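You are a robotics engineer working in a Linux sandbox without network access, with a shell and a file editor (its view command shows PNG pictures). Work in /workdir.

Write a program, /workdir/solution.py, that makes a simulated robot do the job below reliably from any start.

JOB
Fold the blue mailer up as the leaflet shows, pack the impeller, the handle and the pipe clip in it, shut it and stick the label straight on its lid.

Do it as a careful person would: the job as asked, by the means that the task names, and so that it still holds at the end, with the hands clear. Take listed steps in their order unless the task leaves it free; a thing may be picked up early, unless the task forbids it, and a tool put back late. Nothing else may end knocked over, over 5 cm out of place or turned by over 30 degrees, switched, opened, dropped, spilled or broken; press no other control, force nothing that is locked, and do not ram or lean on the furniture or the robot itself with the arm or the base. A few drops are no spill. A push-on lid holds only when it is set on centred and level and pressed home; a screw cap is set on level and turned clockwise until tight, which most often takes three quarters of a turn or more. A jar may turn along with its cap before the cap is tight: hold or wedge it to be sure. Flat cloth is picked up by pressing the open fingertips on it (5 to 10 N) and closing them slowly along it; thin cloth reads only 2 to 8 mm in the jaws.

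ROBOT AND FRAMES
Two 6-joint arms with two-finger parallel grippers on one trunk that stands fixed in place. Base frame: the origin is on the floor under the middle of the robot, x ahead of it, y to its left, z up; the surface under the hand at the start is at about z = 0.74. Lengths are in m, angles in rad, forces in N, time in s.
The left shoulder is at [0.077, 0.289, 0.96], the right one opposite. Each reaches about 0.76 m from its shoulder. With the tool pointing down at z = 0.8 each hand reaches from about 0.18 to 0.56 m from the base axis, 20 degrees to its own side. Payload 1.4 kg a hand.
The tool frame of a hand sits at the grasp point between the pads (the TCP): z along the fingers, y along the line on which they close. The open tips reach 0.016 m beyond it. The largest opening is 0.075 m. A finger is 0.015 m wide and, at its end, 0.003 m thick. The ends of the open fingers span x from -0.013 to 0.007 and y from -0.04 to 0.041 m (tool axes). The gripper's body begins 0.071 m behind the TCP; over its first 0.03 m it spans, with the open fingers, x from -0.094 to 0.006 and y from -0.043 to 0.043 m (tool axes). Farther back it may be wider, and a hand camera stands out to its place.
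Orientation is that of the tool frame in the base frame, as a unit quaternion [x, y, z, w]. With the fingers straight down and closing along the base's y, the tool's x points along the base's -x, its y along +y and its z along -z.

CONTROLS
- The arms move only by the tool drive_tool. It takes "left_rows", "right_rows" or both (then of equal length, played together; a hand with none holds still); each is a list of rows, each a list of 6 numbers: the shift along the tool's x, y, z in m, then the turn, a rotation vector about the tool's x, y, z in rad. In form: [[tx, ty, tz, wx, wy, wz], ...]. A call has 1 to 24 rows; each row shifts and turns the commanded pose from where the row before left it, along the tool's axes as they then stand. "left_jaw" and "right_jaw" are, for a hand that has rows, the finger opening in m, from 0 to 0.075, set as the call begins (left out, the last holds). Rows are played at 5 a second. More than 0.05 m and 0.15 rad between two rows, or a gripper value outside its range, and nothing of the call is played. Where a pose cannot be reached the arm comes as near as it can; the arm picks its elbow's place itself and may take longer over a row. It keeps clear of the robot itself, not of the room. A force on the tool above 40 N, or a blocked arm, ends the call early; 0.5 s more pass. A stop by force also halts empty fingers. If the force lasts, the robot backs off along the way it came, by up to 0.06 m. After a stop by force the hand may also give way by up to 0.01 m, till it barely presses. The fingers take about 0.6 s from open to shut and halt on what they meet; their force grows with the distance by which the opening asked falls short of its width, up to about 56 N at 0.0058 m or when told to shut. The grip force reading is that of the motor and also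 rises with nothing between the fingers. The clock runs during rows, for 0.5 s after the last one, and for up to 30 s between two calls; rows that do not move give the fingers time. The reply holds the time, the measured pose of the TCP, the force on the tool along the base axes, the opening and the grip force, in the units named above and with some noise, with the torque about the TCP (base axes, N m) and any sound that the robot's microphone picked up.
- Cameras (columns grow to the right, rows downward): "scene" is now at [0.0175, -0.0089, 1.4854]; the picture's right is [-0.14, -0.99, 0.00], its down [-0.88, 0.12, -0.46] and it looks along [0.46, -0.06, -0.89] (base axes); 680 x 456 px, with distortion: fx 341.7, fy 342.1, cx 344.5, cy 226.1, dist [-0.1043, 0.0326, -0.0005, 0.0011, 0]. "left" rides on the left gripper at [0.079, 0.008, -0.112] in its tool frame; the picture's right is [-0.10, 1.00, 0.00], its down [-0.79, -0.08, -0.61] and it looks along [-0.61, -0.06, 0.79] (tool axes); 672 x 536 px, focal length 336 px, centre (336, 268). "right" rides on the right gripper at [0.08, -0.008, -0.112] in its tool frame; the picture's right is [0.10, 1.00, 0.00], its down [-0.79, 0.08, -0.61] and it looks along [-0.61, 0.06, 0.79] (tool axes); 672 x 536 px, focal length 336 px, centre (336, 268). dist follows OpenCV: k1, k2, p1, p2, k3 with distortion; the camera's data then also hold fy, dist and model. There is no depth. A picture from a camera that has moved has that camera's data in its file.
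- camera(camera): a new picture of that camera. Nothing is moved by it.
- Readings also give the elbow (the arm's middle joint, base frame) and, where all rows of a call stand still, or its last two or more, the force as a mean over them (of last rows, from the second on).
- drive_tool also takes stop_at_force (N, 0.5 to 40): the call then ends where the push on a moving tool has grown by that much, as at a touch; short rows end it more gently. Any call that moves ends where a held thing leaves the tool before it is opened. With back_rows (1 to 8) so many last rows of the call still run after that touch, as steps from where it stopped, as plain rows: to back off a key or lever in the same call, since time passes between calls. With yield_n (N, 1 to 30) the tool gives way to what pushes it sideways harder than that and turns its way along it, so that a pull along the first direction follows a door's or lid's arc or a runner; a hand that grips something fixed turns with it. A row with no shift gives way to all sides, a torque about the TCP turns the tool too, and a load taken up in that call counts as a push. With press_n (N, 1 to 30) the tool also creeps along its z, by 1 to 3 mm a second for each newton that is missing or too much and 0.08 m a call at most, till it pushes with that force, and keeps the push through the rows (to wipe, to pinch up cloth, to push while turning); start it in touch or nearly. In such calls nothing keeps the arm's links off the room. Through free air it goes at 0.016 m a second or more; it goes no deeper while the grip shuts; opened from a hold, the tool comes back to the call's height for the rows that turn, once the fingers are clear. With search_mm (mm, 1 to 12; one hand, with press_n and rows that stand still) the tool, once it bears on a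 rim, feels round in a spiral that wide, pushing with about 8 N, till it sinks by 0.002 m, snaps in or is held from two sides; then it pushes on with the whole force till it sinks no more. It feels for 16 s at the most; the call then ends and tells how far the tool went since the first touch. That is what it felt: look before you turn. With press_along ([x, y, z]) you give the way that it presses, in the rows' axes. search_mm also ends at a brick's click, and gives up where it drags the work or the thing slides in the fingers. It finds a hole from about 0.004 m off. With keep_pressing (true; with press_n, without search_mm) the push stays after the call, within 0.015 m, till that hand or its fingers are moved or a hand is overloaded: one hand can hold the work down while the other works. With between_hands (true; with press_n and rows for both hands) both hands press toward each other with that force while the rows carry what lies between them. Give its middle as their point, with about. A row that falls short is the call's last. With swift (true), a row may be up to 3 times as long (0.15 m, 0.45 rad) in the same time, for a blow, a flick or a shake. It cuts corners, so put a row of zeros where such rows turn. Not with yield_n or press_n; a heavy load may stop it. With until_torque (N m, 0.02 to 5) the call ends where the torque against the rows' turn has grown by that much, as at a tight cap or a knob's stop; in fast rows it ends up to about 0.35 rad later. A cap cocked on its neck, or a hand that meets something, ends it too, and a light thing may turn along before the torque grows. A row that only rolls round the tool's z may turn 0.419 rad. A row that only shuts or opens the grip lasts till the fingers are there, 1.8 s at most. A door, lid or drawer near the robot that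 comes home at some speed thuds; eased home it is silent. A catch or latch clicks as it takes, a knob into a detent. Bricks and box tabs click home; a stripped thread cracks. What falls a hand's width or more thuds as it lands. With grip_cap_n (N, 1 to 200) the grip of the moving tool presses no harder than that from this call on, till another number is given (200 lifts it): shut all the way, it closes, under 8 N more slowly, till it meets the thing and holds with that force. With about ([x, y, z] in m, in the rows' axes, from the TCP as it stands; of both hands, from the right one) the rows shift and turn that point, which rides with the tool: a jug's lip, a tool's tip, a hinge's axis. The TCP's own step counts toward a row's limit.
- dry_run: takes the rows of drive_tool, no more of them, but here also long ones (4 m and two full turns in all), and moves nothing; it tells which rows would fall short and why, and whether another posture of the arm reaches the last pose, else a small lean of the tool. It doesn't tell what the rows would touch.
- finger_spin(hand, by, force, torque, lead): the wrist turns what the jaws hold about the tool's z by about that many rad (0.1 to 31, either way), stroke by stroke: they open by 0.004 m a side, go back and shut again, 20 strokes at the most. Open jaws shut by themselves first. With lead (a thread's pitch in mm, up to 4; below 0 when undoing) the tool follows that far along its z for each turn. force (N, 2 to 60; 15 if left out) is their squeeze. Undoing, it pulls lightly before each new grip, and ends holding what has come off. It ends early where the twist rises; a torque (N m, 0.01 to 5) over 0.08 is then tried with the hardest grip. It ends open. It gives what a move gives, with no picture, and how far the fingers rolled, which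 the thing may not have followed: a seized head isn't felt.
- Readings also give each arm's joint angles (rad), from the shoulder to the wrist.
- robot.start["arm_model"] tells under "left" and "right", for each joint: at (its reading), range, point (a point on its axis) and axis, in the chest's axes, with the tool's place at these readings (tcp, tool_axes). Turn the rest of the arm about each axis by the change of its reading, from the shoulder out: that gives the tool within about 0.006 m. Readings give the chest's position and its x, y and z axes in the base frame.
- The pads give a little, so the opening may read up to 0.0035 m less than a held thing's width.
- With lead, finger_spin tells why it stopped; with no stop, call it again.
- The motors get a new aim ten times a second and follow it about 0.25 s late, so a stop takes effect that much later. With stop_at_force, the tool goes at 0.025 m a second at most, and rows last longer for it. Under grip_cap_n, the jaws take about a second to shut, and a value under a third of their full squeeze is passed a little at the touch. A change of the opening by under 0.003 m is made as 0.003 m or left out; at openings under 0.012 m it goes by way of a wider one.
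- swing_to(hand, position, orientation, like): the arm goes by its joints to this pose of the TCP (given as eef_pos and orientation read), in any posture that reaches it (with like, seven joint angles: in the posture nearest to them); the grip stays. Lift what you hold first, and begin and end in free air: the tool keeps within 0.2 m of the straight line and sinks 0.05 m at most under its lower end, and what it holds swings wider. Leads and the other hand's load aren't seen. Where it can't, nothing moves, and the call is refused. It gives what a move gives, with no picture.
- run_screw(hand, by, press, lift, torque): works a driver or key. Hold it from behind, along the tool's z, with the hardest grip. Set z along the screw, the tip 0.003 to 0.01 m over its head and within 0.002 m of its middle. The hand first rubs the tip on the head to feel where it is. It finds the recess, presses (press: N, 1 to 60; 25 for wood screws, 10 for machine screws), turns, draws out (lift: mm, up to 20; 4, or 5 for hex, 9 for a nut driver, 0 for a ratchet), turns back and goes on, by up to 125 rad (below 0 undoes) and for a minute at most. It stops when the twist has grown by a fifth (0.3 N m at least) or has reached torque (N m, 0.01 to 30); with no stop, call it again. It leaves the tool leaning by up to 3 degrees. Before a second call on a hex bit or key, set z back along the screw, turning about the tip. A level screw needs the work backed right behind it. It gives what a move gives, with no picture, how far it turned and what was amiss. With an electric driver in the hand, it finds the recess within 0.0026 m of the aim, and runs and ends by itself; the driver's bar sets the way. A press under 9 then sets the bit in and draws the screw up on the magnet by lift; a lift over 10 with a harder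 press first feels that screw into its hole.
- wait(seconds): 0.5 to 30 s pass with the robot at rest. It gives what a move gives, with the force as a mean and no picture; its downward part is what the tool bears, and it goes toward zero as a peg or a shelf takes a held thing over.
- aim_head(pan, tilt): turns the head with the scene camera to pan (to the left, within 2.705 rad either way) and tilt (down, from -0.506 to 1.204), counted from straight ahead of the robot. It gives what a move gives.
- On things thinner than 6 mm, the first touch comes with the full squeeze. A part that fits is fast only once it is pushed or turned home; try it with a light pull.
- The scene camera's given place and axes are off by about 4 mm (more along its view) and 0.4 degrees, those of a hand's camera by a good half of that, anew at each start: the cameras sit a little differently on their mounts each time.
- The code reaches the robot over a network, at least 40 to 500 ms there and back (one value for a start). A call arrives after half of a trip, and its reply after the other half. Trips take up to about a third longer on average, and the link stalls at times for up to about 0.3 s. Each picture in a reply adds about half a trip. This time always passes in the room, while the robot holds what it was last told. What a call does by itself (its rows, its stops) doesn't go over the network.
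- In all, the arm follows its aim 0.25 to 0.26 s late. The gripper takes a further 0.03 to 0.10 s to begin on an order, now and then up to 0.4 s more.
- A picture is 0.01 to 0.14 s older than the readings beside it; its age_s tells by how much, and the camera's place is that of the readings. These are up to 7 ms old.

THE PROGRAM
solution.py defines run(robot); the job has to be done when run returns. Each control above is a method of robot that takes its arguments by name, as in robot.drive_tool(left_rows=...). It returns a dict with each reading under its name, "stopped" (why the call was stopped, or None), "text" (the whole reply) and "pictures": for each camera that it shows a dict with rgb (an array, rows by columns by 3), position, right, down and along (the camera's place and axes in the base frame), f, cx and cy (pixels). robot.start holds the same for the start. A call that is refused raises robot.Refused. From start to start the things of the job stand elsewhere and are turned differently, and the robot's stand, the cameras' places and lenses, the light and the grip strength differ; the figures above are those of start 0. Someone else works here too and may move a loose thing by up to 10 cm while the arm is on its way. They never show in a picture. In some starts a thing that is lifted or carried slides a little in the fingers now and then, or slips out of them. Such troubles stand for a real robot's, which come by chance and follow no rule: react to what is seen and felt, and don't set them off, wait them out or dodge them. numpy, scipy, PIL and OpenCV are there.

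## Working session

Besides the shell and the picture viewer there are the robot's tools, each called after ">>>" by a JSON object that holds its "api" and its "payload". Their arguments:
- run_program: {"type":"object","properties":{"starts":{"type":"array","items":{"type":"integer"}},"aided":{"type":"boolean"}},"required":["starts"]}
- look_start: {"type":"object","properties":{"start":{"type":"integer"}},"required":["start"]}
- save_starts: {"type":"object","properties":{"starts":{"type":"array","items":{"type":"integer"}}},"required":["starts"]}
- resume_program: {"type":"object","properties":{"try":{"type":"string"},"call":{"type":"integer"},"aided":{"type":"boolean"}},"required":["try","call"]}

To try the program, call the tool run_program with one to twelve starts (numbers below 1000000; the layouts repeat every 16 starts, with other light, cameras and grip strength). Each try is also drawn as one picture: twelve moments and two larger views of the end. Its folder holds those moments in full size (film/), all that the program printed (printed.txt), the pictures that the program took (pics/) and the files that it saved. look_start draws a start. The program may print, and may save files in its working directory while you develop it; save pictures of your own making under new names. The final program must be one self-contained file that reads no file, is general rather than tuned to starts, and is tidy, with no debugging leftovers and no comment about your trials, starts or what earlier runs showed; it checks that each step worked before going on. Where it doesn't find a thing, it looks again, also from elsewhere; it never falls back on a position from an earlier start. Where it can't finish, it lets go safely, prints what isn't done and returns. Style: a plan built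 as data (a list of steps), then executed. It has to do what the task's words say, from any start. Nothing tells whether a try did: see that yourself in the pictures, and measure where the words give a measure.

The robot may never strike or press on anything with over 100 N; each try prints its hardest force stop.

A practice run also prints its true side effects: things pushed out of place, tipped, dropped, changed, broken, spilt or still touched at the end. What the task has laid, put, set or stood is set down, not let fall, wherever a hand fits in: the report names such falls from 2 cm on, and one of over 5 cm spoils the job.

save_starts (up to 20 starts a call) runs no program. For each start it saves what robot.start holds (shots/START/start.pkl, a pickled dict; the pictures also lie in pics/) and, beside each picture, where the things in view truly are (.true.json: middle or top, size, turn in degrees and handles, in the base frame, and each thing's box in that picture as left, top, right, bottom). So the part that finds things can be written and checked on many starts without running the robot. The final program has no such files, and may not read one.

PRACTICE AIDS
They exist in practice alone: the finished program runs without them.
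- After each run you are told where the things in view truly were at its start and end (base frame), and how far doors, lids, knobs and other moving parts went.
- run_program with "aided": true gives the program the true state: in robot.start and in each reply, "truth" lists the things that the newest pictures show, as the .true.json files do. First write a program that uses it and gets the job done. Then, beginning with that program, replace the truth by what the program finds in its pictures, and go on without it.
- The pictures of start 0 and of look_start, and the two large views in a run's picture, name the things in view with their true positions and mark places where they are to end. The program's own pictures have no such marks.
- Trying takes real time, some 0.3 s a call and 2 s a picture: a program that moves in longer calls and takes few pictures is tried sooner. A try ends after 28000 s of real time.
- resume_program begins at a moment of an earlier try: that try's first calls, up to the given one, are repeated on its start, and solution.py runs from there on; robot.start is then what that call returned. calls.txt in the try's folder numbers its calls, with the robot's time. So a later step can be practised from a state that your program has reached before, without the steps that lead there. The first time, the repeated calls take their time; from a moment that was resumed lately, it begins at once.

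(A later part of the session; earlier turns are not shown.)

```bash
cd /workdir; ls; ls src src/x; wc -l src/[a-z]_*.py
```

```text
__pycache__
dev
log.txt
pics
runs
shots
solution.py
src
start0
src:
a_geom.py
b_arm.py
c_model.py
d_track.py
d_xfind.py
e_rig.py
f_fold.py
g_parts.py
g_shove.py
h_shut.py
i_label.py
j_plan.py
lg.sh
log.txt
mk.py
mock.py
rect.py
sh.py
x
z_dev.py

src/x:
all.py
com.py
e1.py
l1.py
l2.py
l3.py
look.py
p1.py
p2.py
s1.py
t.py
x1.py
x2.py
x3.py
x4.py
x5.py
x6.py
x7.py
x8.py
    91 src/a_geom.py
   174 src/b_arm.py
    94 src/c_model.py
   393 src/d_track.py
   171 src/d_xfind.py
   198 src/e_rig.py
   544 src/f_fold.py
   214 src/g_parts.py
   186 src/g_shove.py
   184 src/h_shut.py
   182 src/i_label.py
   167 src/j_plan.py
   111 src/z_dev.py
  2709 total
```

```bash
cd /workdir/src; cat f_fold.py
```

```text
# ---------------------------------------------------------------- folding

ELASTIC, KEPT = 13, 0.63
YIELD = {"front": 0.14, "back": 0.14, "lid": 0.13, "tuck": 0.12}


def settles(top):
    """The angle that a crease keeps after it was held at top degrees."""
    return max(0, KEPT * (top - ELASTIC))


def raised(target, mm):
    return pose(UP * mm * MM) @ target


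def beside(rig, hand, target, x, y, z):
    """The target shifted along the mailer's axes, by mm, with y counted toward the hand's own side."""
    return pose(rig.along(x, SIGN[hand] * y, z) * MM) @ target


def park(rig, hand):
    """Take a hand up, and out of the head camera's way."""
    here = rig.arms[hand].goal
    if here[2, 3] < 0.9:
        rig.move(hand, raised(here, (0.9 - here[2, 3]) / MM))
    rig.travel(hand, pose((0.3, SIGN[hand] * 0.42, 1.05), aim(hand, -20, 25)))


def is_down(rig, hand):
    return rig.where(hand)[2] < 100


def hold(rig, hand, x, y, attitude, force=24, z=3, over=None):
    """Press the card to the table. A hand that is over it already needs no new look."""
    def place(up):
        return rig.spot(hand, x, y, z + up, *attitude)

    if over is None:
        rig.move(hand, [place(125 - z), place(42)], jaw=0)
        rig.look(hand)
    else:
        rig.move(hand, place(over))
    rig.move(hand, place(7), settle=2)
    rig.move(hand, place(0), step=3, force=-4 * UP)
    rig.move(hand, place(0), force=-force * UP)
    rig.mailer.shaken(1.5, 0.5)
    rig.show("hold", hand)


def let_go(rig, hand, rise=100):
    here = rig.arms[hand].goal
    rig.move(hand, here, force=-4 * UP)
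    rig.move(hand, raised(here, 12), step=4)
    rig.move(hand, raised(here, rise))
    rig.mailer.shaken(2, 0.7)


class Arc:
    """The way of a fingertip round a crease: x, y on the flat blank, off mm outside the card.

    The hand's attitude, and the fingertip's drift (mm) along x, may depend on the crease's angle."""

    def __init__(self, rig, hand, name, x, y, off, attitude, drift=np.zeros_like):
        self.rig, self.hand, self.name, self.attitude, self.drift = rig, hand, name, attitude, drift
        self.local = np.array([x, y, -off]) * MM
        panel = PANELS[name]
        self.out = np.cross(UP, panel.axis)
        self.radius = (self.local - panel.point) @ self.out
        self.bias = np.zeros(3)

    def place(self, degrees, beyond=0):
        local = self.local + (self.out * beyond + (self.drift(degrees), 0, 0)) * MM
        point = carry(self.rig.mailer.posed(self.name, degrees), local)
        axes = aim(self.hand, *self.attitude(degrees)) if callable(self.attitude) else self.attitude
        return pose(point + self.bias, self.rig.mailer.frame[:3, :3] @ axes)

    def push(self, degrees, inward=0):
        axes = self.rig.mailer.posed(self.name, degrees)[:3, :3]
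        torque = YIELD.get(self.name, 0.045) * np.clip(degrees / ELASTIC, 0, 1)
        return axes @ (UP * torque / self.radius - self.out * inward)

    def polar(self):
        """How far the fingertip is beyond its place (mm), and the crease's angle that it stands for."""
        tip = carry(inverse(self.rig.mailer.posed(self.name, 0)), self.rig.arms[self.hand].tip[:3, 3] - self.bias)
        tip -= PANELS[self.name].point
        angle = (np.arctan2(tip[2], tip @ self.out) - np.arctan2(self.local[2], self.radius)) / DEG
        return (np.hypot(tip[2], tip @ self.out) - np.hypot(self.local[2], self.radius)) / MM, (angle + 90) % 360 - 90

    def follow(self, start, top, inward=0, stride=22):
        """Push the panel round to top degrees, making up for the arm's give on the way."""
        shift, aimed, now = np.zeros(3), start, start
        for _ in range(int((top - start) / stride) + 7):
            angles = np.linspace(aimed, min(top, now + np.clip(0.6 * (top - now), 5, stride)), 5)[1:]
            aimed = angles[-1]
            self.rig.move(self.hand, [pose(shift) @ self.place(a) for a in angles], step=6,
                          force=[self.push(a, inward) for a in angles])
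            miss = (self.place(aimed) - self.rig.arms[self.hand].tip)[:3, 3]
            if inward:
                radial = self.rig.mailer.posed(self.name, aimed)[:3, :3] @ self.out
                miss -= radial * (miss @ radial)
            shift = np.clip(shift + 0.7 * miss, -0.025, 0.025)
            beyond, now = self.polar()
            self.rig.mailer.expect(self.name, now, 8)
            if VERBOSE: self.rig.picture("scene"); self.rig.picture(self.hand); self.rig.show(f"   arc {aimed:.0f} now {now:.0f} b{beyond:.0f}", self.hand)
            if now > top - 1.5 or beyond < -12:
                break
        self.rig.show(f"  arc {aimed:.0f} now {now:.0f} b{beyond:.0f} shift{shift*1e3}", self.hand)
        return now

    def back_to(self, start, end):
        angles = np.linspace(start, end, 2 + int(abs(start - end) / 8))[1:]
        self.rig.mailer.expect(self.name, max(end, settles(start)), 8)
        self.rig.move(self.hand, [self.place(a) for a in angles], step=10)


VERBOSE = 0


def prise_wing(rig, hand, press=7):
    """Lift a lid wing by pressing on its edge, so that it stays a little off the table."""
    wing = hand + " wing"
    if rig.mailer.angle("back") > 12:
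        return
    hold(rig, OTHER[hand], 140, 10, (60, 30, 0))
    arc = Arc(rig, hand, wing, 192, SIGN[hand] * 135.7, 0, aim(hand, 0, 18))
    for top in (21, 25, 30, 35):
        rig.move(hand, [raised(arc.place(0, 10), 70), raised(arc.place(0, 10), 20)], jaw=0, settle=1)
        rig.look(hand)
        rig.move(hand, raised(arc.place(0, 7), 5), settle=2)
        rig.move(hand, raised(arc.place(0, 7), -1), step=2, force=-2 * UP)
        ramp = np.linspace(0.15, 1, 7)
        rig.move(hand, [raised(arc.place(0, 7 - 9 * k), -1) for k in ramp],
                 force=[arc.push(0, press * k) - 2 * UP for k in ramp])
        arc.bias = (rig.arms[hand].tip - arc.place(0))[:3, 3] + UP * 1.5 * MM
        rig.show("edge", hand)
        reached = arc.follow(0, top, press, 12)
        arc.bias = np.zeros(3)
        rig.wait(2)
        rig.move(hand, [arc.place(reached - 3, 16), scoop(rig, hand, 186, 152, 28, 66)], step=7, jaw=0)
        rig.mailer.shaken(2, 1)
        kept = rig.measure(wing, 8, -2, 30, hand, "scene")
        if kept is not None and kept > 4.8:
            return let_go(rig, OTHER[hand], 40)
    raise Trouble("the lid's wing doesn't come off the table")


def scoop(rig, hand, x, y, z, side):
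    """The pose that has the tip of the open hand's lower pad at this place."""
    return rig.spot(hand, x, y, z, 0, 18, side) @ pose((0, -SIGN[hand] * 37.5 * MM, 0))


def lift_back(rig, hand):
    """Slide the lower finger under the wing and the lid, and lift them till the back wall keeps an angle."""
    s = SIGN[hand]
    if rig.mailer.angle("back") > 12:
        return
    hold(rig, OTHER[hand], 22, 22, (90, 12, -34), over=20)
    rig.move(hand, scoop(rig, hand, 186, 152, 22, 66), jaw=75, settle=1)
    rig.look(hand)
    rig.move(hand, scoop(rig, hand, 186, 146, 7, 66), settle=2)
    rig.move(hand, [scoop(rig, hand, 186, y, z, 66) for y, z in ((144, 2), (120, 2))], step=4, force=-1.5 * UP)
    rig.call("camera", camera=hand); rig.show("in", hand)
    rig.move(hand, [scoop(rig, hand, 186, y, z, 67) for y, z in ((105, 6), (85, 8), (64, 9))], step=5,
             force=[rig.along(0, -s * f, 0.5) for f in (0.5, 1, 1.5)])
    rig.call("camera", camera=hand); rig.show("root", hand)
    angles = np.array([10, 20, 32, 44, 54])
    arc = [scoop(rig, hand, 56.5 + 130 * cos(a), 64, 130 * sin(a), min(84, 67 + a)) for a in angles]
    rig.move(hand, arc, step=6, force=[rig.along(-sin(a), -s * 0.5, cos(a)) * min(1.3, a / 12) for a in angles])
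    rig.call("camera", camera=hand); rig.show("up", hand)
    rig.wait(3)
    rig.move(hand, [arc[2], scoop(rig, hand, 182, 70, 28, 76), scoop(rig, hand, 182, 165, 28, 72)], step=10)
    rig.mailer.shaken(3, 1.5)
    rig.mailer.expect("lid", 2, 3)
    rig.mailer.expect(hand + " wing", 8, 4)
    kept = rig.measure("back", 21, 0, 45, "scene", hand)
    if kept is None or kept < 12:
        raise Trouble("the back wall doesn't come off the table")


def lean_of_lid(rig):
    """The angle at which the tuck flap stands from the back crease."""
    return rig.mailer.angle("back") + rig.mailer.angle("lid") * 2 / 3


def behind_lid(rig, hand, lean):
    """Put the fingertips behind the tuck flap, from the side. Returns their way round the back crease."""
    def attitude(a):
        return np.interp(a, [90, 140], [0, 12]), np.interp(a, [90, 140], [lean, 8]), np.interp(a, [90, 140], [72, 52])

    arc = Arc(rig, hand, "back", 258, SIGN[hand] * 58, 15, attitude)
    start = lean_of_lid(rig) - 2
    rig.move(hand, [beside(rig, hand, arc.place(start), -20, 110, 30), beside(rig, hand, arc.place(start), 0, 36, 16)],
             jaw=0, settle=1)
    rig.look(hand)
    start = min(start, lean_of_lid(rig) - 2)
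    rig.move(hand, arc.place(start), step=10, settle=1)
    return arc, start


def leave_lid(rig, hand, arc, reached):
    """Let the back wall spring back, and see where it stays."""
    arc.back_to(reached, 72)
    rig.move(hand, [beside(rig, hand, arc.place(72), 0, 75, 30), rig.spot(hand, 30, 230, 190, 0, 10, 40)])
    rig.mailer.expect("lid", 1, 3)
    return rig.measure("back", 86, 60, 102, "scene", hand)


def raise_back(rig, hand):
    """Push the back wall upright by the tuck flap, lay it over the base and press its crease."""
    other, s = OTHER[hand], SIGN[hand]
    if is_down(rig, other):
        arc, start = behind_lid(rig, hand, 15)
        arc.back_to(arc.follow(start, 92, stride=25), 40)
        let_go(rig, other, 50)
        hold(rig, other, 20, 148, (0, 4, 25), force=18)
        start = 40
    else:
        hold(rig, other, 20, 148, (0, 4, 25), force=18)
        arc, start = behind_lid(rig, hand, 15)
    arc.follow(start, 142, stride=25)
    way = [Arc(rig, hand, "back", x, s * y, off, aim(hand, *posture)) for x, y, off, posture in
           ((225, 52, 10, (25, 8, 40)), (185, 46, 6, (45, 10, 25)), (150, 42, 4, (65, 12, 10)), (112, 40, 3, (75, 12, 0)))]
    root = way[-1]
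    rig.move(hand, [part.place(a) for part, a in zip(way, (139, 134, 129, 123))], step=10,
             force=[part.push(135, 0.5) for part in way])
    rig.call("camera", camera=hand); rig.show(f"root {root.polar()[0]:.0f} {root.polar()[1]:.0f}", hand)
    for angle in (113, 106, 100):
        if root.polar()[0] > 16:
            rig.move(hand, [root.place(angle, 15), root.place(angle)], step=10)
            rig.show(f"inward {angle} {root.polar()[0]:.0f}", hand)
    rig.move(hand, [root.place(a) for a in (127, 137)], step=5, force=root.push(135))
    press = 3
    for _ in range(7):
        rig.move(hand, root.place(147), step=3, force=press * root.push(147) * root.radius / YIELD["back"], rest=8)
        rig.show(f"press {press:.1f} polar {root.polar()[1]:.1f}", hand)
        press = np.clip(press + 0.3 * (148 - root.polar()[1]), 2, 12)
    rig.move(hand, [part.place(125) for part in (*way[::-1], arc)], step=12)
    for side in HANDS:
        rig.mailer.expect(side + " back ear", -8, 5)
    kept = leave_lid(rig, hand, arc, 125)
    let_go(rig, other, 110)
    if kept is None or kept < 78:
        raise Trouble("the back wall doesn't stay upright")


def flatten_wing(rig, hand):
    """Pinch the wing and the lid together, so that the wing clears the side wall later on."""
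    def place(out):
        grip = pose(np.array([190, SIGN[hand] * (68 + out), out / 12]) * MM, about("y", 90) @ aim(hand, 90, 55))
        return rig.mailer.poses["lid"] @ grip

    rig.move(hand, [raised(place(110), 30), place(85)], jaw=50, settle=1)
    rig.look(hand)
    rig.move(hand, place(0), step=12, settle=1)
    rig.move(hand, place(0), jaw=0, rest=8)
    rig.call("camera", camera=hand); rig.show("pinched", hand)
    rig.move(hand, place(0), jaw=40, rest=3)
    rig.move(hand, [place(85), raised(place(120), 30)], step=15)
    rig.mailer.shaken(2, 1)
    rig.mailer.expect("back", rig.mailer.angle("back"), 4)
    rig.measure(hand + " wing", 4, -8, 20, hand, "scene")


def right_back(rig, hand):
    """Undo the lean that the back wall has taken."""
    for least in (84, 80, 76):
        if lean_of_lid(rig) >= least:
            return
        arc, start = behind_lid(rig, hand, np.interp(lean_of_lid(rig), [25, 60], [45, 25]))
        leave_lid(rig, hand, arc, arc.follow(start, 103))


def grip_place(hand, y, radius, lean):
    """The fingertips' pose on the flat front wall, for a grip from its free edge."""
    return pose(np.array([-56.5 - radius, SIGN[hand] * y, 0]) * MM, about("y", -90) @ aim(hand, 90, lean))


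def swing_front(rig, hand, grip, start, end, press=3):
    """Turn the gripped front wall about its crease, the table bearing the base."""
    angles = np.linspace(start, end, 2 + int(abs(end - start) / 8))[1:]
    rig.move(hand, [rig.mailer.posed("front", a) @ grip for a in angles], force=-press * UP, step=10)
    rig.mailer.expect("front", end, 3)


def raise_front(rig, hand):
    """Rock the blank back by its lid, take the front wall out of the air and fold it on the table."""
    other, back = OTHER[hand], rig.mailer.angle("back")
    if rig.mailer.angle("front") > 40:
        return
    lid = Arc(rig, other, "back", 222, SIGN[other] * 10, -5, lambda a: (35, 45, -20))
    grip = grip_place(hand, 45, 36, 32)
    fork = pose(rig.along(-12, 0, 15) * MM) @ rig.mailer.posed("front", 58) @ grip
    rig.move(other, [raised(lid.place(back + 24), 10), lid.place(back + 7)], settle=1)
    rig.move(hand, [pose(rig.along(-32, -SIGN[other] * 20, 50) * MM) @ fork, pose(rig.along(-32, 0, 12) * MM) @ fork], jaw=56, settle=1)
    rig.look(hand)
    rig.move(other, [lid.place(back - a, -a / 4) for a in (0, 10, 20, 30, 40)], step=7)
    rig.call("camera", camera=hand); rig.show("tipped", other)
    rig.move(hand, fork, step=8, settle=1)
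    rig.call("camera", camera=hand); rig.show("fork", hand)
    rig.move(hand, fork, jaw=18)
    rig.move(other, [lid.place(back - a) for a in (30, 15, 0, -12)], step=12)
    rig.move(hand, fork, jaw=0, rest=4)
    rig.call("camera", camera=hand); rig.show("shut", hand)
    rig.move(other, rig.spot(other, 40, 210, 200, 0, 10, 30))
    rig.move(hand, rig.mailer.posed("front", 58) @ grip, force=-3 * UP, step=5)
    rig.call("camera", camera=hand); rig.show("down", hand)
    swing_front(rig, hand, grip, 58, 102)
    rig.wait(5)
    rig.call("camera", camera="scene"); rig.show("over", hand)
    swing_front(rig, hand, grip, 102, 60, 1)
    rig.move(hand, rig.arms[hand].goal, jaw=30, rest=3)
    rig.mailer.shaken(10, 4)
    rig.mailer.expect("back", back - 16, 6)
    kept = rig.measure("front", 55, -5, 80, "scene", hand)
    if kept is None or kept < 40:
        raise Trouble("the front wall doesn't stay up")


def hold_front(rig, hand, y=25, lean=35):
    """Take the front wall by its faces and hold it upright on the table."""
    grip, start = grip_place(hand, y, 38, lean), max(58, rig.mailer.angle("front"))

    def place(back):
        return rig.mailer.posed("front", start) @ grip @ pose((0, 0, -back * MM))

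    rig.move(hand, place(55), jaw=40, settle=1)
    rig.look(hand)
    rig.move(hand, place(0), step=10, settle=1)
    rig.move(hand, place(0), jaw=0, rest=4)
    if rig.arms[hand].jaw < MM:
        raise Trouble("the fingers have missed the front wall")
    swing_front(rig, hand, grip, start, max(85, start), 4)
    bear_down(rig, hand, 10)
    rig.mailer.shaken(4, 2)
    rig.look(hand)
    rig.look("scene")
    rig.mailer.ride(hand)
    rig.show("held", hand)


def survey(rig, hand):
    """Take the hand's camera over its side of the box."""
    rig.move(hand, [rig.spot(hand, x, y, 135, 90, 12, -10) for x, y in ((-35, 165), (-8, 100))])


def fold_ear(rig, hand, wall):
    """Swing an ear into the box and on, until it rests along the side."""
    def attitude(b):
        if wall == "front":
            return np.interp(b, [0, 30], [75, 90]), 50, np.interp(b, [0, 30, 125, 150], [-12, 0, 0, 8])
        return np.interp(b, [30, 100], [0, -25]), np.interp(b, [30, 100], [7, 0]), np.interp(b, [30, 100], [54, 62])

    def drift(b):
        return np.interp(b, [-15, 45, 95, 150], [-8, 8, 12, 2]) if wall == "back" else 0

    arc = Arc(rig, hand, f"{hand} {wall} ear", -92 if wall == "front" else 76, SIGN[hand] * 122, 6, attitude, drift)
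    top, kept = 148, rig.mailer.angle(arc.name)
    if arc.name in rig.mailer.settled:
        return
    rig.mailer.expect(arc.name, kept, 4)
    for attempt in range(4):
        if attempt and wall == "back":
            right_back(rig, hand)
        start = min(40, kept - 24)
        rig.move(hand, [beside(rig, hand, arc.place(start), 0, 48, up) for up in (80, 15)], jaw=0, settle=1)
        rig.look(hand)
        rig.move(hand, arc.place(start), step=10, settle=1)
        reached = arc.follow(start, top)
        rig.wait(6)
        arc.back_to(reached, 60)
        rig.move(hand, [raised(arc.place(55, 30), 10), raised(arc.place(55, 55), 60)])
        survey(rig, hand)
        rig.mailer.shaken(2, 1)
        if wall == "back" and "back" not in rig.mailer.settled:
            rig.mailer.expect(arc.name, 70, 30)
            rig.measure("back", 72, 15, 100, hand, "scene")
        kept = rig.measure(arc.name, settles(reached), -12, 110, hand, "scene")
        if kept is None:
            kept = settles(reached) if rig.mailer.angle("back") > 62 else 50
        if kept > 80:
            return rig.mailer.settle(arc.name, kept, 3)
        top = np.clip(reached + 8, top, 160)
    raise Trouble(f"the {arc.name} springs back to {kept:.0f} degrees")


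def bear_down(rig, hand, force):
    rig.move(hand, rig.arms[hand].goal, force=-force * UP)


def astride(rig, hand, y, z, jaw, side):
    """The pose that has the outer of the two fingertips at y, z beside the box."""
    place = rig.spot(hand, np.interp(z, [20, 55], [23, -4]), y, z, 0, np.interp(z, [20, 55], [46, 36]), side)
    return place @ pose((0, -SIGN[hand] * jaw / 2 * MM, 0))


WIPE = ((57, 48, 26, 4), (56, 38, 14, 4), (50, 34, 2, 4), (40, 32, 0, 3.5), (28, 30, 0, 3), (20, 30, 0, 2.5), (19, 30, 0, 2))


def wipe_wall(rig, hand):
    """With the outer finger backing the outer wall, wipe the inner wall down and against it."""
    shift, arm = np.zeros(3), rig.arms[hand]
    for name, degrees, within in (("outer", 50, 6), ("top", 45, 15), ("inner", 35, 25)):
        rig.mailer.expect(f"{hand} {name}", degrees, within)
    for z, jaw, side, inward in WIPE:
        target = astride(rig, hand, 91, z, jaw, side)
        for again in (True, z > 45, False):
            rig.move(hand, pose(shift) @ target, step=4, swing=4, force=rig.along(0, -SIGN[hand] * inward, -inward), jaw=jaw)
            miss = (target - arm.tip)[:3, 3]
            shift = np.clip(shift + 0.6 * (miss - rig.along(0, 1, 0) * (miss @ rig.along(0, 1, 0))), -0.02, 0.02)
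            rig.call("camera", camera=hand); rig.show(f"wipe {z} {jaw} {shift*1e3}", hand)
            if z == WIPE[0][0] or miss[2] > -6.5 * MM:
                break
            if not again:
                leave_wall(rig, hand)
                raise Trouble(f"the {hand} inner wall doesn't go down")


def leave_wall(rig, hand):
    rig.move(hand, astride(rig, hand, 104, 36, 50, 5), jaw=50, step=6)
    rig.move(hand, [astride(rig, hand, y, z, 75, side) for y, z, side in ((115, 56, 25), (145, 56, 50), (185, 90, 55))],
             jaw=75, step=12)
    rig.call("camera", camera=hand); rig.show(f"left", hand)


def curl_wall(rig, hand, edge, roll):
    """Raise a side's outer wall and roll its inner wall over the ears."""
    s, other, inner = SIGN[hand], OTHER[hand], hand + " inner"
    held, frame = rig.arms[other].goal, rig.mailer.frame

    def rolled(degrees):
        return frame @ pivot(np.array([0, -s * edge * MM, 0]), (s * degrees * DEG, 0, 0)) @ inverse(frame) @ held

    def finger(total, jaw, lean, side):
        """The pose that has the inner finger on the inner wall, at total degrees from flat."""
        curl = max(0, total - 90) / 2
        point = carry(rig.mailer.posed(inner, curl, curl, min(90, total)), np.array([-4, s * 203, -3]) * MM)
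        axes = rig.mailer.frame[:3, :3] @ aim(hand, 0, lean, side)
        return pose(point + axes[:, 1] * s * (jaw / 2 + 2) * MM, axes)

    if rig.mailer.angle(hand + " top") + rig.mailer.angle(inner) > 45:
        rig.move(hand, [astride(rig, hand, 185, z, 60, 52) for z in (110, 50)], jaw=60, settle=1)
        rig.look(hand)
        return rig.move(hand, [astride(rig, hand, y, z, 60, side) for y, z, side in ((140, 46, 48), (115, 54, 42), (92, 57, 36))],
                        step=6, force=rig.along(0, -s * 1.5, -0.5))
    rig.move(hand, rig.spot(hand, 0, 250, 50, 0, 15, 64), jaw=0, settle=1)
    rig.look(hand)
    bear_down(rig, other, 3)
    rig.mailer.ride(None)
    grip = rig.arms[other].q
    rig.move(other, [rolled(roll * k / 3) for k in (1, 2, 3)], force=-2 * UP, swing=3)
    rig.move(hand, rig.spot(hand, 0, 185, 46, 0, 15, 64), step=12)
    rig.move(other, [rolled(roll * k / 3) for k in (2, 1, 0)], force=-4 * UP, swing=3)
    rig.mailer.holder, rig.mailer.held_at = other, grip
    bear_down(rig, other, 8)
    rig.mailer.shaken(3, 1)
    rig.move(hand, [finger(a, 0, lean, side) for a, lean, side in ((35, 15, 64), (50, 20, 64), (70, 30, 60), (88, 36, 55))],
             step=9, force=rig.along(0, -s * 0.7, 0.5))
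    rig.call("camera", camera=hand); rig.show("up", hand)
    rig.move(hand, finger(92, 60, 36, 52), step=10)
    rig.move(hand, finger(100, 60, 36, 52), jaw=60, step=4, rest=3)
    rig.move(hand, [finger(130, 60, 36, 45), finger(158, 60, 36, 36)], step=6, force=rig.along(0, -s * 1.5, -1))


def lock_wall(rig, hand):
    """Pinch the inner wall to the outer one, and ease the pinch while the palm presses the ridge home."""
    arm, clicks = rig.arms[hand], rig.clicks
    for down in (20, 23, 26, 29):
        for up in (3, 4, 4):
            rig.move(hand, raised(arm.tip, up), jaw=0, grip_cap_n=32, force=rig.along(0, -SIGN[hand], 1), rest=9)
            rig.call("camera", camera=hand); rig.show(f"close", hand)
            if arm.jaw < 12 * MM:
                break
        seat = raised(arm.tip, -6)
        with suppress(Trouble):
            rig.move(hand, [seat] * 3, force=[-down * k * UP for k in (0.3, 0.7, 1)], contact=PALM, rest=4)
            rig.show(f"press {down}", hand)
            for jaw in (13, 0, 13, 0, 13):
                if rig.clicks < clicks + 2:
                    rig.move(hand, seat, force=-down * UP, contact=PALM, jaw=jaw, grip_cap_n=200 if jaw else 32, rest=6)
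                    rig.call("camera", camera=hand); rig.show(f"eased {jaw}", hand)
        with suppress(Trouble):
            rig.move(hand, raised(seat, 6), jaw=20, grip_cap_n=200)
        if rig.clicks >= clicks + 2:
            for name in ("front", "back", *(f"{hand} {name}" for name in ("outer", "top", "inner", "front ear", "back ear"))):
                rig.mailer.settle(name, 89.5, 1)
            return
    leave_wall(rig, hand)
    rig.mailer.expect(f"{hand} inner", 65, 10)
    raise Trouble(f"the tabs of the {hand} wall didn't click")


def hold_wall(rig, hand):
    """Hold the box by a locked side wall, which the fingers may be astride already, and tip it onto its floor."""
    if rig.mailer.holder == hand:
        return
    if not is_down(rig, hand):
        return grip_wall(rig, hand)
    rig.mailer.ride(None)
    rig.move(hand, pose(raised(rig.arms[hand].tip, 5)[:3, 3], astride(rig, hand, 85, 20, 0, -2)[:3, :3]), jaw=7, rest=5)
    bear_down(rig, hand, 6)
    rig.mailer.ride(hand)
    rig.show("wall held", hand)


def let_wall_go(rig, hand):
    if not is_down(rig, hand):
        return
    if rig.mailer.holder == hand:
        rig.mailer.ride(None)
    here = rig.arms[hand].tip
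    rig.move(hand, here, jaw=32, rest=3)
    rig.move(hand, raised(here, 22), step=6)
    rig.move(hand, [beside(rig, hand, here, -25, 0, 66), beside(rig, hand, here, -50, 110, 120)], step=15)
    rig.mailer.shaken(4, 2)


def let_front_go(rig, hand):
    here = rig.arms[hand].goal
    if not is_down(rig, hand):
        return
    if rig.mailer.holder == hand:
        rig.mailer.ride(None)
    rig.move(hand, here, jaw=30, rest=3)
    rig.move(hand, [here @ pose((0, 0, -0.06)), rig.spot(hand, -20, 170, 150, 80, 15, -10)])
    rig.mailer.shaken(4, 2)
    rig.mailer.expect("front", *((87, 3) if "front" in rig.mailer.settled else (55, 6)))
    rig.look(hand)
    rig.look("scene")


def carry_box(rig, hand, x, y, yaw=0):
    """Slide the held box to a place on the table."""
    rig.home, goal = (x, y, yaw), pose((x, y, TABLE), about("z", yaw))
    for _ in range(2):
        change = goal @ inverse(rig.mailer.frame)
        rig.move(hand, raised(change @ rig.arms[hand].goal, 2), step=10, swing=4, loaded=True)
        rig.move(hand, raised(rig.arms[hand].goal, -2), force=-8 * UP, loaded=True)
        rig.mailer.shaken(3, 1.5)
        rig.look("scene")
        rig.show("carried", hand)
        if rig.is_home(12, 4):
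            return
    if not rig.is_home(25, 8):
        raise Trouble("the box doesn't go along with the hand")
```

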